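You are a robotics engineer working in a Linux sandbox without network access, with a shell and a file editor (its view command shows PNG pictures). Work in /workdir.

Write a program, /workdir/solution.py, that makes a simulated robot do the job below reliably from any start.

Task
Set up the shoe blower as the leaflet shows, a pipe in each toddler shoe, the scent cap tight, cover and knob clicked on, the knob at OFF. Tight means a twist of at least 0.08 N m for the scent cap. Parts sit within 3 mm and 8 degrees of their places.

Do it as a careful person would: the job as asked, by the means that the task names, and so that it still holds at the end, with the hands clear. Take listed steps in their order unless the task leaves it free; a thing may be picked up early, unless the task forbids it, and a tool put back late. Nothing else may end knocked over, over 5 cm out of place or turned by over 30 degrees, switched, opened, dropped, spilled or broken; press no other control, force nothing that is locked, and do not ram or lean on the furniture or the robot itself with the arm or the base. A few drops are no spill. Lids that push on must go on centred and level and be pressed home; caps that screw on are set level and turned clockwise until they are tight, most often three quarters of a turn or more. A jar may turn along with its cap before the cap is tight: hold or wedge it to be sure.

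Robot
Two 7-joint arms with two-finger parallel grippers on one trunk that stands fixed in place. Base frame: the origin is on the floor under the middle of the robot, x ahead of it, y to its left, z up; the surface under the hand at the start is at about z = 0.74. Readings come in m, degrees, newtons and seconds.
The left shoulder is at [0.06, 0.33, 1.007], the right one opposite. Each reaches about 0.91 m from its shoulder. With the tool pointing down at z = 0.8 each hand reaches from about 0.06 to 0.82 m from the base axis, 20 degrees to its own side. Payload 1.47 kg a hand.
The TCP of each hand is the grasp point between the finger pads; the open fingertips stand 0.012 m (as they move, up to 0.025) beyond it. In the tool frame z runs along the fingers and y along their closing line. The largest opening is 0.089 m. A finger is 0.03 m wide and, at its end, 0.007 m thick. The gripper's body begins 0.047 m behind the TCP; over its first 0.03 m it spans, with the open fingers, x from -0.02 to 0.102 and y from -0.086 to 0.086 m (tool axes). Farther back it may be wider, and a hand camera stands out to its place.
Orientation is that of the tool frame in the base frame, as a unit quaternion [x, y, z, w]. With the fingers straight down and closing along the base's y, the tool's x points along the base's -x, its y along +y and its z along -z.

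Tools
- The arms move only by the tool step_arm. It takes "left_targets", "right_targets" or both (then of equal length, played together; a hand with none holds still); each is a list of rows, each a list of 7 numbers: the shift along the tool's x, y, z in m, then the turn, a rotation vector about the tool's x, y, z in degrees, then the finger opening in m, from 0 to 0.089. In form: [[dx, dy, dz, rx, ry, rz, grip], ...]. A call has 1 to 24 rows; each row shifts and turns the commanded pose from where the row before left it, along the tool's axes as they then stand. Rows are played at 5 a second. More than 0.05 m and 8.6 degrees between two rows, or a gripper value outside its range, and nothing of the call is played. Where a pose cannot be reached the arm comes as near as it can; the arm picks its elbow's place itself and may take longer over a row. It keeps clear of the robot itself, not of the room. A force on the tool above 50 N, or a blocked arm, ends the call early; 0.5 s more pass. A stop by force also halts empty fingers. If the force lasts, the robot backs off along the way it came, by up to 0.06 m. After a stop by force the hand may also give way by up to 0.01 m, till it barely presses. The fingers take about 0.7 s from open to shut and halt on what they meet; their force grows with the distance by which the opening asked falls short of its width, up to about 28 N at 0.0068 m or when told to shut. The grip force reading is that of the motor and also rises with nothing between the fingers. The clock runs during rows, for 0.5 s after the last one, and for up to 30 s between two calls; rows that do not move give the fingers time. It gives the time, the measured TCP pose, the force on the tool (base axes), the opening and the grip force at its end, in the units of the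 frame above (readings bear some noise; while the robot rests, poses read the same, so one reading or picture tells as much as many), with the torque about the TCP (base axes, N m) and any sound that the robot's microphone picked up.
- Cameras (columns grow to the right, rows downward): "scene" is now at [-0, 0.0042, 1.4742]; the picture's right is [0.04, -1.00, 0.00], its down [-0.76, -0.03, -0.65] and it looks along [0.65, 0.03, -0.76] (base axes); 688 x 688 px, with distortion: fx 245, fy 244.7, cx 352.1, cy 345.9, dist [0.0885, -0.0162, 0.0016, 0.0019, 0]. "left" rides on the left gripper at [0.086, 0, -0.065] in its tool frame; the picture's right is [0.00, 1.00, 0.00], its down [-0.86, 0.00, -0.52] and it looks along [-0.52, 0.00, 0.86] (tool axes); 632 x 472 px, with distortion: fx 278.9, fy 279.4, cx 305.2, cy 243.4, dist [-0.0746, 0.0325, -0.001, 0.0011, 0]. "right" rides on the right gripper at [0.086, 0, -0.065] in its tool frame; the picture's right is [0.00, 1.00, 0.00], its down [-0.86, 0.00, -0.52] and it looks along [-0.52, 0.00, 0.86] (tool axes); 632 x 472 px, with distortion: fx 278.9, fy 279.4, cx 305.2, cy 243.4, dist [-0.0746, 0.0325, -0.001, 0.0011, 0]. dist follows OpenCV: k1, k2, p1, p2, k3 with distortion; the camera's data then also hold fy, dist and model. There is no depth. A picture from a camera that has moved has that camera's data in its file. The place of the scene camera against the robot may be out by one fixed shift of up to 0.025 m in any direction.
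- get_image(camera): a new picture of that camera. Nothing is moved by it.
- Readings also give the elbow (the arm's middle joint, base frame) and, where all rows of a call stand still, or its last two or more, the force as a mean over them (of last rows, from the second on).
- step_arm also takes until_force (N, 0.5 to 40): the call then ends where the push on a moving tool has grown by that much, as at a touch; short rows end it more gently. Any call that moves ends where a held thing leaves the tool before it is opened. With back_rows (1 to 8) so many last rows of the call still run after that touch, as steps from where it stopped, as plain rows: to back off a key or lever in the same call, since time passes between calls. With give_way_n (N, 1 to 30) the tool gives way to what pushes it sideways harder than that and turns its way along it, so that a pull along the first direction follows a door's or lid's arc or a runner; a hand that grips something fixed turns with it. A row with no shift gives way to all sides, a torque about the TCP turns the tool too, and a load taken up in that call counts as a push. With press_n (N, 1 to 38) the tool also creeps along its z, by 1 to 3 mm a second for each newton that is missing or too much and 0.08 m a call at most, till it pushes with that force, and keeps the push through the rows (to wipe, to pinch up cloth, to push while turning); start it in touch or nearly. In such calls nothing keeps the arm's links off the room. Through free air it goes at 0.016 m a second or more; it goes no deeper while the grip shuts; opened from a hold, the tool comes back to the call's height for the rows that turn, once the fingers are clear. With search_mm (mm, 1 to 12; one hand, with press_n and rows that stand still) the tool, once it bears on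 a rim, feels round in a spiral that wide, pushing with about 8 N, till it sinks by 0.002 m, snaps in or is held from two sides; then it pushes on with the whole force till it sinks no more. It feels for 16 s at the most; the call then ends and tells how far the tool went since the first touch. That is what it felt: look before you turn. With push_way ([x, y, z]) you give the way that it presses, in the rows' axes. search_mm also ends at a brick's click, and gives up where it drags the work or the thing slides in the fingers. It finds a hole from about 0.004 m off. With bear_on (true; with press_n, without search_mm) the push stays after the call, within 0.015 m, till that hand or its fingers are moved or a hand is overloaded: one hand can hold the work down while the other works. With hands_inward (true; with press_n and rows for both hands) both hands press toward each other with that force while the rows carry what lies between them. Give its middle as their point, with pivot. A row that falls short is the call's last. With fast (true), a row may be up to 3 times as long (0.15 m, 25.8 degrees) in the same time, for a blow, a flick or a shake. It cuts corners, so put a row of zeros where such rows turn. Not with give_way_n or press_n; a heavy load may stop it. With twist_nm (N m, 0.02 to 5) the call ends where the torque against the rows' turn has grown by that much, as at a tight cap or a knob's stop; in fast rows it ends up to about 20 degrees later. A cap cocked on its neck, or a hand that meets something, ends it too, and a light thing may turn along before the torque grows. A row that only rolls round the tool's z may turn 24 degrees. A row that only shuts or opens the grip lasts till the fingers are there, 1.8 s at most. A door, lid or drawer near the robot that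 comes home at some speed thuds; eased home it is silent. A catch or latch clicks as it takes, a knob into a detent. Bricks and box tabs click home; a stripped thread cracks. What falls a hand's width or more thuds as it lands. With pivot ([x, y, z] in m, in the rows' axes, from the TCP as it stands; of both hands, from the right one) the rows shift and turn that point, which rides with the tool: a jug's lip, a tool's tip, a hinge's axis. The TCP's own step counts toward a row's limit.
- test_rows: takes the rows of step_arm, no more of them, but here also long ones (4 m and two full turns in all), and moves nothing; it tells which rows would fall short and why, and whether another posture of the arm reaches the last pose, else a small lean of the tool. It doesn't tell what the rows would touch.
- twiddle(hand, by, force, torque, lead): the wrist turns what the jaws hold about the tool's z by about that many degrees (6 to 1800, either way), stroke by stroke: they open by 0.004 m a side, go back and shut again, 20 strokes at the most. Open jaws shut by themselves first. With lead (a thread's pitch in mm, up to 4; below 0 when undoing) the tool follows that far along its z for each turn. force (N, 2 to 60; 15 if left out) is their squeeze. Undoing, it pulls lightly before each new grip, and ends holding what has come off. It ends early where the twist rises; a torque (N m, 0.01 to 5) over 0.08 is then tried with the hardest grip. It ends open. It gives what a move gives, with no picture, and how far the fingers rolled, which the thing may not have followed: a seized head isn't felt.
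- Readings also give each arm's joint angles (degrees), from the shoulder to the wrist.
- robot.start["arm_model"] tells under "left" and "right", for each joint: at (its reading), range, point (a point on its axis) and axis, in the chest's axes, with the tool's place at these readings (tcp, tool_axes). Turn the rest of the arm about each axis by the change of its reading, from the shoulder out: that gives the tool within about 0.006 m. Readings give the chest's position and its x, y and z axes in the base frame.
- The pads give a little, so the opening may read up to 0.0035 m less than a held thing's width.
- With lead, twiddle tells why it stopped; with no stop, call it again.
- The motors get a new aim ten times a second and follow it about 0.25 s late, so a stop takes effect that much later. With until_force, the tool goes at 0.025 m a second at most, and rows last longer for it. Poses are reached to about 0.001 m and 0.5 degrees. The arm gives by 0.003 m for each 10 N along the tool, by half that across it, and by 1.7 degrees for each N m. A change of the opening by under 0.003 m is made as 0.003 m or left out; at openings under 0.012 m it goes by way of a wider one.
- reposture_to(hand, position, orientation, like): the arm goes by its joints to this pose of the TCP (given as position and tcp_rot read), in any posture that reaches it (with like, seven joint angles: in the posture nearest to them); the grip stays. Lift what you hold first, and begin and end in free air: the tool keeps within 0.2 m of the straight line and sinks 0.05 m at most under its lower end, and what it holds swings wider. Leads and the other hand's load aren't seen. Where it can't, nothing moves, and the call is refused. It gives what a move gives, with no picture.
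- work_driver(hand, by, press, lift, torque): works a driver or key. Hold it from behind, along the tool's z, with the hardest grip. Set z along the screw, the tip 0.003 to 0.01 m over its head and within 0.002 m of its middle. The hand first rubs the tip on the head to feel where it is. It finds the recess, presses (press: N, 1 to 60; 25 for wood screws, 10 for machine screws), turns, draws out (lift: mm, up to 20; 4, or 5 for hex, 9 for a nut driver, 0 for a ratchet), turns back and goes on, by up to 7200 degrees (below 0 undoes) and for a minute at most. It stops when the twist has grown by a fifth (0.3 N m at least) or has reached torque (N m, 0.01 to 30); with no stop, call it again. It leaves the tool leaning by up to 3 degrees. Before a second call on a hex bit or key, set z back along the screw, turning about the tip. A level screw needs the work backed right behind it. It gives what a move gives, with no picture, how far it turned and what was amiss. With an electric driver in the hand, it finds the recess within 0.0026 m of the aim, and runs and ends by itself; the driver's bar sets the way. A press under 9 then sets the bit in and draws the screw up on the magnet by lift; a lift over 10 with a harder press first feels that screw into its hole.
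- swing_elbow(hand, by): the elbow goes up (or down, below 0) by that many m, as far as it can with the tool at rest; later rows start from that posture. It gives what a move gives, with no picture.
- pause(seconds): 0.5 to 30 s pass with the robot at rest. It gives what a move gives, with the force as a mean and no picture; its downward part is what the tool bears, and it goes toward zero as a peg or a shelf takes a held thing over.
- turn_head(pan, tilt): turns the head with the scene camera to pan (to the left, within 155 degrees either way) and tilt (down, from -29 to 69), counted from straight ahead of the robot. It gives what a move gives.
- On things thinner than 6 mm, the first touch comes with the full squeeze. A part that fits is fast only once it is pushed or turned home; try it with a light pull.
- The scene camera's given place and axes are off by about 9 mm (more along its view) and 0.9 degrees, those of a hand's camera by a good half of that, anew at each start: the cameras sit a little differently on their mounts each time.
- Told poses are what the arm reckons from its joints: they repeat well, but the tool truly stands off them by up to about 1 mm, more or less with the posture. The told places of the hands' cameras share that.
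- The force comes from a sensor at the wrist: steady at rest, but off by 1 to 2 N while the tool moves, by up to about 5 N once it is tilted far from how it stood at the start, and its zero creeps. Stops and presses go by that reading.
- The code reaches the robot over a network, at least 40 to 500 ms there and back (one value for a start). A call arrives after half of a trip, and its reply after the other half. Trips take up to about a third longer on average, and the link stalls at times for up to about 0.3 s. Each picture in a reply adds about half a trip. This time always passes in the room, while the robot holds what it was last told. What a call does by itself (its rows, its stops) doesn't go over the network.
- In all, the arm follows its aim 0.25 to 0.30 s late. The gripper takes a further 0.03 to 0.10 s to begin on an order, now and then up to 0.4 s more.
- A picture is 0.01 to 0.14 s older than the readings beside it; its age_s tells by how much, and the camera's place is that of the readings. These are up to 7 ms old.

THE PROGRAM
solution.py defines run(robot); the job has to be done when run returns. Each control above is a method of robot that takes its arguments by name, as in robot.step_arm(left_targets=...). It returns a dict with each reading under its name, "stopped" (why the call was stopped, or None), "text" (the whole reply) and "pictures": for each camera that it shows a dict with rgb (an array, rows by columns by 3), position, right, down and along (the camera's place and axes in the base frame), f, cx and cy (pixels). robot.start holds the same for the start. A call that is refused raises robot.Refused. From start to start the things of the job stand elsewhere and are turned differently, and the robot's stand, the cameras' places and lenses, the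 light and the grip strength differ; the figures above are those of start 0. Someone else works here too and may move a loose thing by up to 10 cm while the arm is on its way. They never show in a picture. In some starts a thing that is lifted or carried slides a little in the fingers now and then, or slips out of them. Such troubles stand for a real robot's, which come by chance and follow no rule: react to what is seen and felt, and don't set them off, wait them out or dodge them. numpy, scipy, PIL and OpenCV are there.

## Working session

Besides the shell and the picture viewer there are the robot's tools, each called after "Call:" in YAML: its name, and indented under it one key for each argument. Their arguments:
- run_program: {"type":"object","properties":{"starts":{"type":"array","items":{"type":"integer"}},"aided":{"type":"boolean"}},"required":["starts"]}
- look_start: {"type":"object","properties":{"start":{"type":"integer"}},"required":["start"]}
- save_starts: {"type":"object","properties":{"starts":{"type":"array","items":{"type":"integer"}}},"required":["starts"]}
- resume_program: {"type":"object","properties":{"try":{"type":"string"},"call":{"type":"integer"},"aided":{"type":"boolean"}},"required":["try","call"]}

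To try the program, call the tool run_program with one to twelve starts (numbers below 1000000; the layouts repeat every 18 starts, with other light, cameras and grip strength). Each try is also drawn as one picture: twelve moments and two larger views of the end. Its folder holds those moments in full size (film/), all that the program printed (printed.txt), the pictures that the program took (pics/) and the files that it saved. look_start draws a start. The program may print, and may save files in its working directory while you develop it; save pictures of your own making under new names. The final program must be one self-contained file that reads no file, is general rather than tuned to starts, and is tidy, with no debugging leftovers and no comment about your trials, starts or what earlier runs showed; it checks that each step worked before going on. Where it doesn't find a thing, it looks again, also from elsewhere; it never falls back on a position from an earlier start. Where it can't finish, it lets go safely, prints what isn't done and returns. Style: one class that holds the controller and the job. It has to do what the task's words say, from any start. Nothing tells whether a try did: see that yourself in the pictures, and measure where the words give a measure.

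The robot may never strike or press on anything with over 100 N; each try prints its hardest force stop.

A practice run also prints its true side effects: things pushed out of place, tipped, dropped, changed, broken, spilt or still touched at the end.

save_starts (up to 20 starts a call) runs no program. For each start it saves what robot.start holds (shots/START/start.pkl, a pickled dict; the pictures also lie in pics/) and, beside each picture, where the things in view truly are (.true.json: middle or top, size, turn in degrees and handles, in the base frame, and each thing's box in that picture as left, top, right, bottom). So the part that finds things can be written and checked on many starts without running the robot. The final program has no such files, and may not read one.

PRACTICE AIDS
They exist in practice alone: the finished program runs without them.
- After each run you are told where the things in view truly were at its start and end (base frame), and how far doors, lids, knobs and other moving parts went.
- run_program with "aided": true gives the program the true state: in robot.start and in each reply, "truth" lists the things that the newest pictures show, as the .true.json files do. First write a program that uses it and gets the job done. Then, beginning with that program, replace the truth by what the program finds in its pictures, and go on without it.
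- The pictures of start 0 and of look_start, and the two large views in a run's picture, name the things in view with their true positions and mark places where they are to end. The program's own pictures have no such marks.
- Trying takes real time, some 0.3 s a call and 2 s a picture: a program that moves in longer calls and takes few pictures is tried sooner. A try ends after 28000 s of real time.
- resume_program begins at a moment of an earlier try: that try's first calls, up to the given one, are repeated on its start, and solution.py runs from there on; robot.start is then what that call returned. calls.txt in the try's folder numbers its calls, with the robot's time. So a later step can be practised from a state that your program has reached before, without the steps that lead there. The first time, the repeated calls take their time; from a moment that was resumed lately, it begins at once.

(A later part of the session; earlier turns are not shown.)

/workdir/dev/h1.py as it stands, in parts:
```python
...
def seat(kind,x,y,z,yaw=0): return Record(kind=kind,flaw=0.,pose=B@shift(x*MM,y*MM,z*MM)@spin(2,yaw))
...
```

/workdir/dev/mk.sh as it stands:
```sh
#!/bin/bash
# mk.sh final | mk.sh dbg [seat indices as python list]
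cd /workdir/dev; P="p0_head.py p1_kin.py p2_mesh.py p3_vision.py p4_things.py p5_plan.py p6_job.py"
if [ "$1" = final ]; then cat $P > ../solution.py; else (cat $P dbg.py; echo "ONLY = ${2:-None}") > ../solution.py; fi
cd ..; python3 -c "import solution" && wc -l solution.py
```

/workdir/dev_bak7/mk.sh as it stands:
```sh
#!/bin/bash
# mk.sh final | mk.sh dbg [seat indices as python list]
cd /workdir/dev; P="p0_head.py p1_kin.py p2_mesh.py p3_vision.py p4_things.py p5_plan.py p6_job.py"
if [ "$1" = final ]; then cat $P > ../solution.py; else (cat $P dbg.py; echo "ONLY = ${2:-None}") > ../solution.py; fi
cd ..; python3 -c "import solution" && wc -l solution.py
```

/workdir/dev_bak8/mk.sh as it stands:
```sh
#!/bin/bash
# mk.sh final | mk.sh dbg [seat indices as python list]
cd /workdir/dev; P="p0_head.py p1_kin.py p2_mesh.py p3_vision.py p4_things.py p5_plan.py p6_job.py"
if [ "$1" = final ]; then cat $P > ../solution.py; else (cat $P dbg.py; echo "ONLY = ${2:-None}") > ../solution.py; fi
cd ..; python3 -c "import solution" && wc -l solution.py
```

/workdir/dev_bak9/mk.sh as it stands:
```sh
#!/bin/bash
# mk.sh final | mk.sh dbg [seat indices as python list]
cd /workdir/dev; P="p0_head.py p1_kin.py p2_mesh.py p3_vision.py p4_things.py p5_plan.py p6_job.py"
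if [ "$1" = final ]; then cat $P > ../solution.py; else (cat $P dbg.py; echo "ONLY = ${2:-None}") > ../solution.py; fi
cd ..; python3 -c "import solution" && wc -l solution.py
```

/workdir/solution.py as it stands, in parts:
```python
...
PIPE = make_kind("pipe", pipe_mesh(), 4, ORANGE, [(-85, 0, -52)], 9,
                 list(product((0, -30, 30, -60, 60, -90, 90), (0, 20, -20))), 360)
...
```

```bash
cd /workdir && dev/mk.sh final && cp solution.py dev/final4.py && awk 'length>125 {print FILENAME": "FNR": "length}' solution.py; wc -l solution.py; python3 -m pyflakes solution.py 2>/dev/null; grep -n "^class \|^def " solution.py; diff dev/final3.py solution.py | head -200
```

```text
1994 solution.py
solution.py: 1656: 127
1994 solution.py
21:def spin(axis, degrees):
32:def shift(*offset):
39:def pose_of(position, rotation):
45:def inverse(pose):
50:def apply(pose, points):
54:def twist(change):
59:def unit(vectors):
63:def wrap(degrees):
67:def gap(a, b):
73:def blend(a, b, share):
78:def turn_onto(a, b):
84:def tilt_of(pose):
88:def lean_of(pose):
93:def yaw_of(pose):
97:def hand_at(position, heading=0.0, pitch=0.0):
113:def forward(hand, joints):
125:def postures(hand, tools, step=4.0):
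170:def spread_along(starts, ends, spacing):
178:def loft(rings, paints, spacing=3 * MM):
213:def joined(*meshes):
217:def around(mesh, point, radius):
224:def circle(radius, z=0.0, at=(0.0, 0.0), corners=28):
229:def oblong(half_x, half_y, z, at=(0.0, 0.0)):
233:def lathe(profile, paints, at=(0.0, 0.0)):
237:def casing(profile, paints, at=(0.0, 0.0), spacing=3 * MM):
241:def block(low, high, paint=ANY, spacing=3 * MM):
246:def stroke(corners, z, width, paint):
255:def mirrored(half):
262:def cord(path, radius, paint):
280:def make_view(picture):
294:def correct(view, errors):
300:def settle_view(view, errors, white):
315:def tones(colours):
321:def likeness(tone, paint):
329:def project(view, points):
334:def shows(view, point):
340:def lookup(image, pixels):
346:def hidden(view, points, triangles, margin=0.8 * MM):
366:def outline(view, mesh, pose, screens=()):
382:def colour_steps(view, line, reach):
400:def motion_across(view, line, pivot):
408:def step_toward(rows, blur, doubt, drift):
424:def fit(mesh, pose, views, screens, doubt, blurs=(4.0, 2.0, 1.0), axes=np.eye(3)):
441:def agreement(mesh, pose, views, screens):
463:def imprint(view, mesh, pose, screens):
481:def squeezed(mesh, way, share):
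486:def best_fit(mesh, views, screens, guesses):
497:def held_fit(edges, view, held):
509:def paint_peaks(views, paint, radius, low, high, most):
524:def rough_scores(mesh, poses, views, width=3.5 * MM):
554:def likely_poses(kind, views, low, high, most):
576:def turned_to_marks(kind, pose, views):
595:def levelled(kind, pose):
602:def rested(kind, pose, supports):
612:def refined(kind, pose, views, screens):
622:def without(view, things):
633:def screens_of(things):
637:def sunk_into(kind, pose, thing):
645:def seek(kind, views, low, high, known, wanted):
674:def blower_mesh():
687:def reach_of(opening):
692:def hand_blocks(opening):
702:def tips_mesh(opening):
712:def pipe_mesh():
724:def shoe_mesh(paint):
743:def filter_mesh():
748:def make_kind(name, mesh, count=1, paint=ANY, anchors=((0, 0, 0),), radius=12, leans=((0, 0), (90, 0)), period=180,
767:def lattice(xs, ys, zs):
801:def spot_blower(view):
827:def spot_tray(views, things):
838:def deck_colour(views, pose):
847:def calibrate(views, errors, pose, blurs, screens=()):
875:def pinch(frame, width, flaw, pitch=0.0, slide=0.0, depth=0.0, spare=12):
881:def upright_pinches(width, low, slide, pitches=PITCHES, frames=(np.eye(4),)):
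888:def lying_pinches(width, places=(0, 12, -12), frames=(np.eye(4),)):
894:def endwise_pinches(length, frames=(np.eye(4),)):
899:def shoe_pinches():
909:def pipe_pinches():
919:def around_z(stance, step=30, period=360):
923:def grounded(kind, stances):
927:def teach(kind, grasps, twins, stances, give=0.0):
970:def scene_of(things):
980:def wall_clearance(points, scene):
984:def clearances(tools, opening, scene, floor=TABLE, far=0.03):
1000:def arm_clearance(chain, scene):
1008:def strains(hand, tools, scene):
1017:def efforts(tools, opening, scene, floor=TABLE, hands=HANDS):
1031:def grasp_efforts(kind, pose, scene):
1043:def first_carry(thing, goals, stations, scene):
1062:def drawn_to(hand, joints, position, way):
1074:def joint_path(hand, first, last, height, shares):
1085:def is_free(hand, path, opening, load, scene):
1120:def make_place(pose, depth=0.0):
1125:def make_seat(kind, at, z, depth=0.0, snug=0.0, turn=0.0, settling=np.eye(4)):
1132:def seated_guesses(seat):
1138:def is_toppled(thing):
1142:def is_slide(seat, carry):
1149:def leaflet_order():
1162:class ShoeBlowerJob:
1993:def run(robot):
1556a1557,1559
>     def free_ground(self, thing):
>         return [station for station in self.stations(thing) if not station.depth]
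> 
1588c1591,1592
<         carries = (first_carry(thing, self.stations(thing), [], self.scene(thing)) for thing in things)
---
>         carries = (first_carry(thing, self.free_ground(thing), [], self.scene(thing))
>                    for thing in things if self.free_ground(thing))
1639c1643
<         """Lifts the held part; one that stands in a seat is set straight first."""
---
>         """Lifts the held part; a pipe that stands in a riser is set straight first, and has to leave the riser behind."""
1641,1643c1645,1648
<         for seat in self.seats:
<             if seat.kind is PIPE is load.thing.kind and gap(seat.pose, load.start)[0] < 0.012:
<                 self.glide(load.hand, seat.pose @ spin(2, yaw_of(inverse(seat.pose) @ load.start)) @ inverse(load.hold))
---
>         seat = next((seat for seat in self.seats
>                      if seat.kind is PIPE is load.thing.kind and gap(seat.pose, load.start)[0] < 0.012), None)
>         if seat:
>             self.glide(load.hand, seat.pose @ spin(2, yaw_of(inverse(seat.pose) @ load.start)) @ inverse(load.hold))
1645a1651,1668
>         if seat and self.beneath(seat)[0].done:
>             self.check_riser(self.beneath(seat)[0])
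> 
>     def beneath(self, seat):
>         """The seats of the riser and of the shoe that go with a pipe's seat."""
>         return [other for other in self.seats if seat.kind is PIPE is not other.kind and other.local[1, 3] == seat.local[1, 3]]
> 
>     def check_riser(self, seat):
>         """Makes sure that a riser stands on its spigot; the held pipe is moved aside if the first look leaves doubt."""
>         load, first = self.load, self.tool(self.load.hand)
>         for aside in (0.0, 0.035, -0.035):
>             if aside:
>                 self.travel(load.hand, first @ shift(-0.02, aside, 0))
>             view = self.snap(load.hand)
>             load.thing.pose = view.tool @ load.hold
>             if best_fit(RISER.mesh, [view], self.screens(seat.part), [(seat.pose, RESTING, FINE)])[0] > 0.8 * RISER.least:
>                 return
>         self.lose(seat.part, "its riser has come off the spigot")
1693c1716,1719
<         """Sets the held part down or into a seat; the fingers stay shut."""
---
>         """Sets the held part down or into a seat; the fingers stay shut.
> 
>         A part that is held far from the seat's axis turns in the fingers under a push, so it gets a lighter one.
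>         """
1695c1721
<         idle = self.force(hand)
---
>         idle, lever = self.force(hand), np.linalg.norm((aim - place.pose)[:2, 3])
1697c1723
<         entered = not place.depth or self.enter(hand, aim, (place.depth + place.snug) / 2)
---
>         entered = not place.depth or self.enter(hand, aim, (place.depth + place.snug) / 2, 4 * MM + 0.06 * lever)
1699c1725,1726
<             entered = self.push(hand, place, aim[2, 3], 10 if not place.snug else 22 if place.kind is KNOB else 29)
---
>             most = 0.3 / max(lever, 0.03) if not place.snug else 22 if place.kind is KNOB else 29
>             entered = self.push(hand, place, aim[2, 3], most)
1705c1732
<     def enter(self, hand, aim, rim):
---
>     def enter(self, hand, aim, rim, give):
1713c1740
<         return -4 * MM < offset[2] < rim + MM and np.linalg.norm(offset[:2]) < 7 * MM
---
>         return -give < offset[2] < rim + MM and np.linalg.norm(offset[:2]) < 7 * MM
1747,1748c1774
<                 place, end = self.easiest_end([station for station in self.stations(thing) if not station.depth]
<                                               or [make_place(self.load.start)])
---
>                 place, end = self.easiest_end(self.free_ground(thing) or [make_place(self.load.start)])
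1927c1953
<         """Works at the first open seat until none is left."""
---
>         """Works at the open seats in their order; of those for one kind, one that has been begun is finished first."""
1929c1955,1956
<             seat = next(seat for seat in self.seats if not seat.done)
---
>             seats = [seat for seat in self.seats if not seat.done]
>             seat = min((seat for seat in seats if seat.kind is seats[0].kind), key=lambda seat: seat.part is None)
1939c1966
<                 self.inspect([other for other in self.seats if seat.kind is PIPE and other.local[1, 3] == seat.local[1, 3]])
---
>                 self.inspect(self.beneath(seat))
```

```bash
cd /workdir; ls dev
```

```text
base.py
c1.py
c2.py
c3.py
c3a.txt
c3b.txt
c4.py
c5.py
c6.py
cam.py
cn.py
colours.pkl
dbg.py
dv.py
e1.py
e10.py
e11.py
e2.py
e20.py
e3.py
e4.py
e5.py
e6.py
e7.py
e8.py
e9.py
f1.py
f2.py
f3.py
f4.py
f5.py
f6.py
final1.py
final2.py
final3.py
final4.py
found.pkl
found0.pkl
found1.pkl
g1.py
g10.py
g11.py
g12.py
g13.py
g14.py
g2.py
g3.py
g4.py
g5.py
g6.py
g7.py
g8.py
g9.py
h1.py
h2.py
h3.py
h4.py
h5.py
i1.py
i2.py
i3.py
k1.py
k2.py
k3.py
k4.py
k5.py
last.py
lay.py
lay2.py
lg.sh
m1.py
m2.py
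m3.py
mk.sh
mont.py
n1.py
n1_021_start76.pkl
n1_021_start80.pkl
n1a.txt
n1b.txt
n2.py
o.py
p0_head.py
p1_kin.py
p2_mesh.py
p3_vision.py
p4_things.py
p5_plan.py
p6_job.py
pk.py
pre141.py
pre141b.py
q1.py
q2.py
q3.py
q4.py
q5.py
r1.py
r2.py
r3.py
res.py
shoe.npy
slip.py
sm.sh
t1.py
t2.py
t3.py
t4.py
t5.py
wrap.py
x.py
```

```bash
cd /workdir && python3 - <<'E'
p='dev/p6_job.py'
s=open(p).read()
old="""        return [other for other in self.seats if seat.kind is PIPE is not other.kind and other.local[1, 3] == seat.local[1, 3]]
"""
new="""        return [other for other in self.seats
                if seat.kind is PIPE is not other.kind and other.local[1, 3] == seat.local[1, 3]]
"""
assert old in s
open(p,'w').write(s.replace(old,new))
E
dev/mk.sh final && cp solution.py dev/final4.py && awk 'length>125' solution.py; python3 -c "
import ast;ast.parse(open('solution.py').read());import solution;print('ok')"; cp -r dev dev_bak11; sed -n 1160,1994p solution.py
```

```text
1995 solution.py
ok


class ShoeBlowerJob:
    """Moves the arms, keeps track of the things and sets the blower up. A step that goes wrong raises RuntimeError."""

    def __init__(self, robot):
        self.robot, self.state = robot, robot.start
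        self.grip = dict.fromkeys(HANDS, OPEN)
        self.errors = {camera: np.zeros(10) for camera in ("scene", *HANDS)}
        self.white = dict.fromkeys(self.errors, (200, 197, 180))
        self.seats, self.things, self.views = leaflet_order(), [], []
        self.blower, self.load, self.last_seen, self.missed = None, None, {}, []
        self.busy, self.snapped = set(HANDS), False

    # ------------------------------------------------------------ moving

    def tool(self, hand):
        return pose_of(self.state[hand + "_position"], Rotation.from_quat(self.state[hand + "_tcp_rot"]).as_matrix())

    def force(self, hand):
        return np.array(self.state[hand + "_wrist_force"])

    def others(self, *but):
        return [thing for thing in self.things if not any(thing is other for other in but)]

    def scene(self, *but):
        return scene_of(self.others(*but, self.load and self.load.thing))

    def step(self, hand, changes, **options):
        """Plays changes of the tool's pose, and tells why they were stopped, if they were."""
        turns = Rotation.from_matrix(changes[:, :3, :3]).as_rotvec(degrees=True)
        rows = np.c_[changes[:, :3, 3], turns, np.full(len(changes), self.grip[hand])].tolist()
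        for first in range(0, len(rows), 24):
            try:
                self.state = self.robot.step_arm(**{hand + "_targets": rows[first:first + 24]}, **options)
            except self.robot.Refused as refusal:
                raise RuntimeError(f"a move was refused ({refusal})") from refusal
            for sound in re.findall("snap|click|pop", str(self.state.get("heard"))):
                self.snapped = sound != "pop"
            self.check_load()
            if self.state["stopped"]:
                break
        return self.state["stopped"]

    def stay(self, hand, rows, **options):
        return self.step(hand, shift(np.zeros((rows, 3))), **options)

    def set_grip(self, hand, opening):
        if self.grip[hand] != opening:
            self.grip[hand] = opening
            self.stay(hand, 1)

    def check_load(self):
        if self.load and self.state[self.load.hand + "_gripper_width"] < 0.5 * self.load.grasp.width:
            thing = self.load.thing
            thing.pose = self.tool(self.load.hand)
            self.release()
            self.lose(thing, "it slipped out of the fingers")

    def glide(self, hand, goal, stride=0.035, **until):
        """Moves in a straight line, or only until the tool feels a given force or twist; tells whether it did."""
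        start = self.tool(hand)
        distance, angle = gap(start, goal)
        poses = np.array([blend(start, goal, share)
                          for share in np.linspace(0, 1, int(max(distance / stride, angle / 7)) + 2)])
        stopped = self.step(hand, inverse(poses[:-1]) @ poses[1:], **until)
        if stopped and not until:
            raise RuntimeError(stopped)
        return bool(stopped)

    def settle(self, hand, goal):
        """Moves in a straight line and makes up for what the arm falls short by, unless something is in the way."""
        idle = self.force(hand)
        for slack in (0.4, 0.4, 0.6, 0.9):
            distance, angle = gap(self.tool(hand), goal)
            if distance < slack * MM and angle < slack:
                return
            self.glide(hand, goal)
            if np.linalg.norm(self.force(hand) - idle) > 6:
                self.ease(hand, idle)
                return
        if gap(self.tool(hand), goal)[0] > 4 * MM:
            raise RuntimeError("the arm doesn't get there")

    def press(self, hand, newtons, rows=6, **options):
        down = (-UP @ self.tool(hand)[:3, :3]).tolist()
        return self.stay(hand, rows, press_n=newtons, push_way=down, **(options or {"give_way_n": 1}))

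    def ease(self, hand, idle):
        """Takes back a push until the force reads as it did in free air."""
        for _ in range(4):
            push = self.force(hand) - idle
            if np.linalg.norm(push) < 3:
                return
            if push[2] > 8:
                self.press(hand, push[2] / 3)
            else:
                self.step(hand, shift([np.clip(push, -8, 8) @ self.tool(hand)[:3, :3] * 0.2 * MM]))

    def load_points(self):
        return apply(self.load.hold, self.load.thing.kind.mesh.skin[::12]) if self.load else np.zeros((0, 3))

    def aloft(self, hand, pose):
        """The pose raised until the fingers and their load pass over loose things, as far as the arm reaches."""
        lowest = apply(pose, np.r_[self.load_points(), [[0, 0, 0.025]]])[:, 2].min()
        poses = shift(np.outer(np.linspace(max(CRUISE - lowest, 0), 0, 6), UP)) @ pose
        return poses[np.argmax(np.isfinite(postures(hand, poses)[1].min(1)))]

    def travel(self, hand, goal):
        """Brings a hand to a pose from above, with the other hand out of its way."""
        for other in self.busy - {hand}:
            self.park(other)
        self.busy.add(hand)
        top = self.aloft(hand, goal)
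        self.swing(hand, top)
        return top

    def park(self, hand):
        self.swing(hand, PARKING[hand])
        self.busy.discard(hand)

    def swing(self, hand, goal):
        """Rises, then goes to a pose, if need be by way of the open space in front of the shoulder."""
        rise = self.aloft(hand, self.tool(hand))
        if gap(rise, self.tool(hand))[0] > 5 * MM:
            self.glide(hand, rise)
        if not self.sweep(hand, goal):
            halfway = pose_of((0.45, 0.25 * SIDE[hand], TABLE + 0.28), self.tool(hand)[:3, :3])
            if not (np.isfinite(postures(hand, goal)[1].min()) and self.sweep(hand, halfway) and self.sweep(hand, goal)):
                raise RuntimeError("no free way was found")

    def sweep(self, hand, goal):
        """Goes by the joints along a path that is free; tells whether there was one."""
        scene, (joints, strain) = self.scene(), postures(hand, goal, 2.0)
        strain = strain + np.abs(joints - self.state[hand + "_joint angles"]).sum(1) / 300
        strain[np.isfinite(strain)] += 10 * (arm_clearance(forward(hand, joints[np.isfinite(strain)])[1], scene) < 0.012)
        opening = np.clip(self.state[hand + "_gripper_width"], 0, OPEN)
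        paths = (joint_path(hand, np.array(self.state[hand + "_joint angles"]), joints[index], *detour)
                 for index, detour in product(np.argsort(strain)[:12:4], DETOURS) if np.isfinite(strain[index]))
        free = (path for path in paths if is_free(hand, path, opening, self.load_points(), scene))
        return any(self.follow(hand, path[1:], goal) for path in islice(free, 5))

    def follow(self, hand, path, goal):
        """Goes through postures, the last of which reaches the goal; tells whether the robot accepted them."""
        for joints, pose in zip(path, [*forward(hand, path)[0][:-1], goal]):
            try:
                self.state = self.robot.reposture_to(hand=hand, position=pose[:3, 3].tolist(), like=joints.tolist(),
                                                     orientation=Rotation.from_matrix(pose[:3, :3]).as_quat().tolist())
            except self.robot.Refused:
                return False
            self.check_load()
            if self.state["stopped"]:
                raise RuntimeError(self.state["stopped"])
        return True

    # ------------------------------------------------------------ looking

    def view_of(self, camera, picture):
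        hand, view = camera if camera in HANDS else HANDS[0], make_view(picture)
        view.tool, view.opening = self.tool(hand), self.state[hand + "_gripper_width"]
        return settle_view(view, self.errors[camera], self.white[camera])

    def snap(self, camera):
        self.state = self.robot.pause(seconds=0.5)
        self.check_load()
        return self.view_of(camera, self.robot.get_image(camera=camera)["pictures"][camera])

    def snap_from(self, hand, pose):
        if gap(self.travel(hand, pose), pose)[0] > MM:
            self.glide(hand, pose)
        return self.snap(hand)

    def look(self, point, earlier, distance):
        """A picture of a point from a side that the earlier ones don't show, or None if the hands can't get one."""
        heading, pitch = np.array(list(product(range(0, 360, 20), (-12, 0, 14)))).T
        tools = hand_at(point, heading, pitch) @ shift(-CAMERA_AT - distance * CAMERA_ALONG)
        scene, ways = self.scene(), -tools[:, :3, :3] @ CAMERA_ALONG
        sight = scene.tree.query(point + ways[:, None] * np.arange(0.04, distance, 0.008)[:, None],
                                 distance_upper_bound=0.04)[0]
        cost = 2 * np.exp(-np.square(sight / 0.012)).sum(1) + (pitch < 0)
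        for view in earlier:
            cost += 8 * np.exp(-np.sum((ways - unit(view.pose[:3, 3] - point)) ** 2, 1) / 0.6) * shows(view, point)
        cost = cost + [efforts(tools, self.grip[hand], scene, TABLE + 0.07, [hand])[0] + 2 * (hand not in self.busy)
                       + gap(tools, self.tool(hand))[1] / 120 + 30 * np.maximum(-SIDE[hand] * tools[:, 1, 3] - 0.05, 0)
                       for hand in HANDS]
        for side, index in zip(*np.unravel_index(np.argsort(cost, None)[:4], cost.shape)):
            if np.isfinite(cost[side, index]):
                with suppress(RuntimeError):
                    return self.snap_from(HANDS[side], tools[index])
        return None

    def screens(self, but):
        return screens_of(self.others(but))

    def blower_near(self, point, views):
        """The blower's pose as some pictures show it around a point."""
        mesh, pose = around(BLOWER.mesh, apply(inverse(self.blower.pose), point[None]), 0.1), self.blower.pose
        return best_fit(mesh, views, self.screens(self.blower), [(pose, STEADY, FINE), (pose, SLID, WIDE)])[1]

    def anchor(self, view, point):
        """Makes up for a posture's own small error by the blower's edges around a point, and returns the change."""
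        change = self.blower.pose @ inverse(self.blower_near(point, [view]))
        view.pose, view.tool, view.hand = change @ view.pose, change @ view.tool, apply(change, view.hand)
        return change

    def move_blower(self, pose):
        pose = shift(*pose[:2, 3], TABLE) @ spin(2, yaw_of(pose))
        for seat in self.seats:
            seat.pose = pose @ seat.local
            if seat.done:
                seat.part.pose = pose @ inverse(self.blower.pose) @ seat.part.pose
        self.blower.pose = pose

    def blower_views(self):
        """Ever more pictures that may show the blower."""
        for camera, picture in self.robot.start["pictures"].items():
            if camera in HANDS:
                yield self.view_of(camera, picture)
        for hand in HANDS:
            self.park(hand)
        yield self.snap("scene")
        for hand, heading in product(HANDS, (0, 35, -35)):
            with suppress(RuntimeError):
                yield self.snap_from(hand, hand_at((0.42, 0.18 * SIDE[hand], 1.08), heading))

    def find_blower(self):
        for view in self.blower_views():
            match, pose = spot_blower(view)
            if match > 0.45:
                self.blower = Record(kind=BLOWER, pose=pose)
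                self.things.append(self.blower)
                return
        raise RuntimeError("the blower wasn't found")

    def survey(self):
        """Looks at the blower and at both sides of it, which also calibrates the hands' cameras."""
        poses = []
        for hand, places in SURVEY.items():
            views, errors, pose = [], self.errors[hand], None
            for *position, heading, pitch in places:
                with suppress(RuntimeError):
                    tool = self.blower.pose @ hand_at(position, heading, pitch) @ shift(-CAMERA_AT)
                    views.append(self.snap_from(hand, tool))
                    if pose is None:
                        match, pose = spot_blower(views[0])
                        pose = pose if match > 0.35 else self.blower.pose
                    errors, pose = calibrate(views, errors, pose, (12, 8, 5.5, 4, 2.5, 1.5))
                    self.white[hand] = deck_colour(views, pose)
                    views = [settle_view(view, errors, self.white[hand]) for view in views]
            if len(views) < 2:
                raise RuntimeError(f"the {hand} hand can't get a look at the blower")
            self.errors[hand], pose = calibrate(views, errors, pose, (2.5, 1.5, 1, 1))
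            self.views += [settle_view(view, self.errors[hand], self.white[hand]) for view in views]
            poses.append(pose)
        self.move_blower(blend(*poses, 0.5))
        for kind in PARTS:
            self.find(kind, apply(self.blower.pose, ZONES), ZONE_SIZE, 0.07)
        self.things += spot_tray(self.views, self.things)
        for kind in PARTS:
            alike = self.all_of(kind) or [thing for thing in self.things if thing.kind not in SHOES] or [self.blower]
            self.search(kind, np.median([thing.pose[:3, 3] for thing in alike], 0))

    def all_of(self, kind):
        return [thing for thing in self.things if thing.kind is kind]

    def find(self, kind, spots, size, height):
        """Adds the missing things of a kind that the fresh pictures show around these spots."""
        missing, found = kind.count - len(self.all_of(kind)), []
        for spot in spots:
            views = [view for view in self.views if shows(view, spot)][-6:]
            if len(views) > 1 and missing:
                found += seek(kind, views, spot - size, spot + size + height * UP, self.things, missing)
        for thing in sorted(filter(self.can_rest, found), key=lambda thing: -thing.score)[:missing]:
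            self.things.append(thing)
            thing.pose = self.rested(kind, thing.pose)

    def find_seated(self, kind):
        """Adds the missing things of a kind that the fresh pictures show in empty seats."""
        for seat in self.seats:
            views = [view for view in self.views if shows(view, seat.pose[:3, 3])][-4:]
            empty = seat.kind is kind and all(gap(thing.pose, seat.pose)[0] > 0.03 for thing in self.all_of(kind))
            if empty and seat.tries and len(views) > 1 and len(self.all_of(kind)) < kind.count:
                score, pose = best_fit(kind.mesh, views, self.screens(None), seated_guesses(seat))
                if score > 1.1 * kind.least:
                    pose = turned_to_marks(kind, pose, views) if kind is KNOB else pose
                    self.things.append(Record(kind=kind, score=score, pose=pose))

    def can_rest(self, thing):
        """Whether something bears a thing up, other than the leaflet, whose drawings look like the parts."""
        points = apply(thing.pose, thing.kind.mesh.skin)
< truncated lines 293-541 >
...height) @ aim)
                aim = self.take_aim(place, end)
                distance, angle = gap(end @ inverse(load.hold), planned)
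                if distance > 4 * MM or angle > 5:
                    break
            else:
                self.settle(load.hand, shift(0, 0, place.depth + 3 * MM) @ aim)
                return aim
            place, end = self.easiest_end([place])
        raise RuntimeError("it keeps sliding in the fingers")

    def slide(self, place, end):
        """Corrects a held part that is nearly at its place without lifting it."""
        aim, tool = self.take_aim(place, end), self.tool(self.load.hand)
        level = pose_of(np.r_[aim[:2, 3], tool[2, 3]], aim[:3, :3])
        self.glide(self.load.hand, level, 2 * MM, **({"twist_nm": 0.4} if gap(level, tool)[1] > 3 else {}))
        return aim

    def put(self, place, aim):
        """Sets the held part down or into a seat; the fingers stay shut.

        A part that is held far from the seat's axis turns in the fingers under a push, so it gets a lighter one.
        """
        hand = self.load.hand
        idle, lever = self.force(hand), np.linalg.norm((aim - place.pose)[:2, 3])
        self.glide(hand, shift(0, 0, -5 * MM) @ aim, 2 * MM, until_force=2.5)
        entered = not place.depth or self.enter(hand, aim, (place.depth + place.snug) / 2, 4 * MM + 0.06 * lever)
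        if entered and place.depth:
            most = 0.3 / max(lever, 0.03) if not place.snug else 22 if place.kind is KNOB else 29
            entered = self.push(hand, place, aim[2, 3], most)
        self.ease(hand, idle)
        self.load.thing.pose = self.tool(hand) @ self.load.hold
        if not entered:
            raise RuntimeError("it doesn't go in")

    def enter(self, hand, aim, rim, give):
        """Feels a part into its seat with a light push; tells whether it has come below the rim, and where it should be."""
        self.press(hand, 3)
        for spiral in (2, 5):
            if self.tool(hand)[2, 3] > aim[2, 3] + rim:
                self.press(hand, 8, search_mm=spiral)
                self.press(hand, 4)
        offset = (self.tool(hand) - aim)[:3, 3]
        return -give < offset[2] < rim + MM and np.linalg.norm(offset[:2]) < 7 * MM

    def push(self, hand, place, level, most):
        """Pushes down ever harder until the part snaps in, or until the tool has come to a level and sinks no more.

        Tells whether a held part has stayed on its seat's axis.
        """
        first, clicks = self.tool(hand), place.kind in (KNOB, COVER) and not self.snapped
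        for newtons in np.minimum((7, 12, 18, 24, 29, 33, 38, 38, 38, 38), most).tolist():
            before = self.tool(hand)[2, 3]
            self.press(hand, newtons, 14 if newtons == 38 else 6)
            if self.load and np.linalg.norm((self.tool(hand) - first)[:2, 3]) > 3.5 * MM:
                return False
            height = self.tool(hand)[2, 3]
            arrived = height < level + 0.5 * MM and newtons >= most / 2 and not clicks
            spent = newtons == most and (self.load or not clicks)
            if clicks and self.snapped or height < level - 2.5 * MM or before - height < 0.3 * MM and (arrived or spent):
                break
        return True

    def release(self):
        load, self.load = self.load, None
        if load:
            self.set_grip(load.hand, load.grasp.opening)

    def withdraw(self, hand):
        self.glide(hand, self.tool(hand) @ shift(0, 0, -STAND_OFF), 0.02)

    def let_go(self):
        """Sets a held part down on the table, as well as its hold allows."""
        if self.load:
            hand, thing = self.load.hand, self.load.thing
            with suppress(RuntimeError):
                self.glide(hand, shift(0, 0, 0.03) @ self.tool(hand), 0.01)
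                place, end = self.easiest_end(self.free_ground(thing) or [make_place(self.load.start)])
                self.put(place, self.hover(place, end))
                self.release()
                self.withdraw(hand)
                self.examine(thing, place, [self.snap(hand)])
        if self.load:
            with suppress(RuntimeError):
                spot = self.stations(thing)[0].pose[:3, 3] if self.stations(thing) else self.load.start[:3, 3]
                self.travel(hand, pose_of(spot + 0.12 * UP, self.tool(hand)[:3, :3]))
            with suppress(RuntimeError):
                self.glide(hand, pose_of(np.r_[self.tool(hand)[:2, 3], TABLE], self.tool(hand)[:3, :3]),
                           4 * MM, until_force=3)
                thing.pose = self.tool(hand) @ self.load.hold
                self.release()
                self.withdraw(hand)

    # ------------------------------------------------------------ finishing a part

    def cap_stroke(self, cap):
        """The longest clockwise stroke on the cap: a carry whose start is the stroke's, with its angle."""
        effort, strokes = grasp_efforts(CAP, cap.pose, self.scene(cap)), []
        for side, twin, index in np.argwhere(effort < 5):
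            ahead = effort[side, (twin - np.arange(9)) % len(CAP.twins), index]
            steps = int(np.argmax(np.r_[ahead >= 5, True])) - 1
            strokes += [Record(cost=ahead[:steps + 1].mean() + CAP.grasps[index].flaw - steps, thing=cap, hand=HANDS[side],
                               grasp=CAP.grasps[index], start=cap.pose @ CAP.twins[twin], angle=15 * steps)] * (steps > 0)
        if not strokes:
            raise RuntimeError("no hand can turn it")
        return min(strokes, key=lambda stroke: stroke.cost)

    def turn(self, hand, seat, angle, **options):
        """Turns the tool clockwise about a seat's axis, and tells why it was stopped, if it was."""
        tool, count = self.tool(hand), int(np.ceil(abs(angle) / 5))
        row = twist(np.r_[0, 0, 0, -UP @ tool[:3, :3] * np.radians(angle) / count])
        return self.step(hand, np.tile(row, (count, 1, 1)),
                         pivot=apply(inverse(tool), seat.pose[None, :3, 3])[0].tolist(), **options)

    def twist_cap(self, seat, stroke):
        """Takes the cap, turns it under a light push and lets go; returns how far it went and whether it resisted."""
        hand, idle = stroke.hand, self.force(stroke.hand)
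        self.take(stroke)
        first = self.tool(hand)
        try:
            self.press(hand, 4)
            stopped = self.turn(hand, seat, stroke.angle, press_n=4, push_way=(-UP @ first[:3, :3]).tolist(), twist_nm=0.3)
            self.ease(hand, idle)
            seat.part.pose = pose_of(np.r_[seat.pose[:2, 3], (self.tool(hand) @ self.load.hold)[2, 3]],
                                     seat.part.pose[:3, :3])
        finally:
            self.release()
        return gap(first, self.tool(hand))[1], "torque" in (stopped or "")

    def screw(self, seat):
        """Turns the cap stroke by stroke until it resists at the start of a fresh stroke too."""
        stroke, stops = self.cap_stroke(seat.part), 0
        self.reach_for(stroke)
        for _ in range(int(900 / stroke.angle) + 3):
            turned, tight = self.twist_cap(seat, stroke)
            stops = stops + 1 if tight and turned < 20 else int(tight)
            if stops > 1:
                break
            self.turn(stroke.hand, seat, -turned)
            self.settle(stroke.hand, seat.part.pose @ stroke.grasp.pose)
        self.withdraw(stroke.hand)
        seat.fast = stops > 1
        self.examine(seat.part, seat, [self.snap(stroke.hand)])

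    def push_home(self, seat):
        """Presses a part that stands too high in its middle, with the lower edge of the shut finger tips."""
        part = seat.part
        top = np.r_[seat.pose[:2, 3], apply(part.pose, part.kind.hull)[:, 2].max() + 2 * MM]
        heading, pitch = np.array(list(product(range(0, 360, 15), (-30, -20, -10, 10, 20, 30)))).T
        tools = hand_at(top, heading, pitch) @ shift(np.outer(np.sign(pitch), (-0.014, 0, 0)) - reach_of(0.0) * UP)
        effort = efforts(tools, 0.0, self.scene(part)) + (pitch / 18) ** 2
        if not np.isfinite(effort.min()):
            raise RuntimeError("no hand can press it")
        side, index = np.unravel_index(effort.argmin(), effort.shape)
        hand = HANDS[side]
        self.travel(hand, shift(0, 0, HOVER) @ tools[index])
        self.set_grip(hand, 0.0)
        self.settle(hand, shift(0, 0, 8 * MM) @ tools[index])
        idle = self.force(hand)
        self.glide(hand, shift(0, 0, -0.01) @ tools[index], 2 * MM, until_force=2.5)
        self.push(hand, seat, -np.inf, 38 if seat.snug else 10)
        if seat.pushes and seat.snug and not self.snapped:
            self.press(hand, 30)
        if seat.pushes and seat.snug and not self.snapped:
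            self.step(hand, shift(np.tile(-UP @ self.tool(hand)[:3, :3] * 2 * MM, (6, 1))))
        seat.pushes += 1
        self.ease(hand, idle)
        self.glide(hand, shift(0, 0, HOVER) @ self.tool(hand))
        self.set_grip(hand, OPEN / 2)
        self.examine(part, seat, [self.snap(hand)])

    def misfit(self, seat, part):
        """How far a part stands off a seat sideways, upward and in angle."""
        rests = seat.pose @ seat.settling @ seat.kind.twins
        offset, angle = part.pose[:3, 3] - rests[0, :3, 3], gap(rests, part.pose)[1].min()
        return np.linalg.norm(offset[:2]), offset[2], lean_of(part.pose) if len(rests) > 8 and angle < 90 else angle

    def is_in(self, seat, part):
        sideways, height, angle = self.misfit(seat, part)
        return seat.depth and sideways < 5 * MM and angle < 6 and height < max(seat.depth, 8 * MM)

    def stands_proud(self, seat):
        if seat.kind in (KNOB, CAP, COVER) and not seat.fast and seat.pushes < 3:
            return True
        return self.misfit(seat, seat.part)[1] > (2.5 if seat.pushes or seat.kind in (CAP, PIPE) else 1.3) * MM

    def takes_push(self, seat):
        """Whether a push may still bring a part home; one that stays cocked has to be put on anew."""
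        straight = self.misfit(seat, seat.part)[0] < 2 * MM and lean_of(seat.part.pose) < 3
        return self.stands_proud(seat) and seat.pushes < (3 if straight else 1)

    def is_home(self, seat):
        """Whether a seat's part is in place; the first tries at one that nothing guides have to leave a margin."""
        sideways, _, angle = self.misfit(seat, seat.part)
        margin = 0.65 if seat.kind in (*SHOES, PIPE) and not seat.done and seat.tries < 5 else 0.95
        play = (6 if seat.kind is PIPE else 3) * MM
        return sideways < margin * play and angle < margin * 8 and not self.stands_proud(seat)

    # ------------------------------------------------------------ the order of work

    def carry(self, seat):
        """Carries a part one stage toward a seat, or a thing out of its way, and checks where it has come to."""
        carry = self.plan(seat)
        self.unseat(carry.thing, seat)
        try:
            self.reach_for(carry)
            self.take(carry)
            if is_slide(seat, carry):
                self.put(carry.place, self.slide(carry.place, carry.end))
            else:
                seat.fast, seat.pushes, self.snapped = False, 0, False
                self.lift()
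                self.put(carry.place, self.hover(carry.place, carry.end))
        except RuntimeError:
            carry.grasp.flaw += 1.5
            raise
        self.release()
        self.withdraw(carry.hand)
        self.examine(carry.thing, seat if carry.place.kind else carry.place, [self.snap(carry.hand)])

    def regain(self, seat):
        """Seeks whatever has been lost; a seat that has lost its part gets the one that is found."""
        for kind in PARTS:
            if len(self.all_of(kind)) < kind.count:
                self.search(kind, self.last_seen[kind.name])
                seat.part = seat.part or (self.things[-1] if kind is seat.kind else None)

    def advance(self, seat):
        """Does the next thing that a seat needs, and checks what came of it."""
        seated = [part for part in self.spare(seat.kind) if self.is_in(seat, part)]
        seat.part, self.snapped = seated[0] if seated else seat.part, seat.fast
        if seated and seat.kind is CAP:
            self.screw(seat)
        elif seated and self.takes_push(seat):
            self.push_home(seat)
        elif seat.part and self.is_home(seat):
            self.examine(seat.part, seat, [])
        else:
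            self.carry(seat)
        seat.fast = seat.fast if seat.kind is CAP else self.snapped
        seat.done = self.is_home(seat)

    def inspect(self, seats):
        """Makes sure that the parts which sit loosely in these seats are still there."""
        views = []
        for seat in seats:
            if seat.done and seat.kind in (RISER, *SHOES, PIPE):
                with suppress(RuntimeError):
                    point = apply(seat.part.pose, seat.kind.hull).mean(0)
                    close = [view for view in views
                             if shows(view, point) and np.linalg.norm(view.pose[:3, 3] - point) < 0.25]
                    self.examine(seat.part, seat, close)
                    views += [view for view in close if not any(view is other for other in views)]
                    seat.done = self.is_home(seat)

    def fill_seats(self):
        """Works at the open seats in their order; of those for one kind, one that has been begun is finished first."""
        while not all(seat.done for seat in self.seats):
            seats = [seat for seat in self.seats if not seat.done]
            seat = min((seat for seat in seats if seat.kind is seats[0].kind), key=lambda seat: seat.part is None)
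            seat.tries += 1
            if seat.tries > 20:
                raise RuntimeError(f"the {seat.kind.name} didn't get to its place")
            self.regain(seat)
            try:
                self.advance(seat)
            except (RuntimeError, ValueError) as trouble:
                print(f"{seat.kind.name}: {trouble}")
                self.let_go()
                self.inspect(self.beneath(seat))

    def assemble(self):
        """Fills the seats, then looks the work over and mends what has shifted."""
        self.fill_seats()
        for _ in range(3):
            self.inspect([seat for seat in self.seats if seat.kind is not RISER])
            if all(seat.done for seat in self.seats):
                return
            self.fill_seats()

    def run(self):
        try:
            self.find_blower()
            self.survey()
            self.assemble()
        except (RuntimeError, ValueError, self.robot.Refused) as trouble:
            print(f"Stopped: {trouble}")
        finally:
            self.let_go()
            for hand in list(self.busy):
                with suppress(RuntimeError):
                    self.park(hand)
        missing = [seat.kind.name for seat in self.seats if not seat.done]
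        print("Not done: " + ", ".join(missing) if missing else "The shoe blower is set up.")


def run(robot):
```

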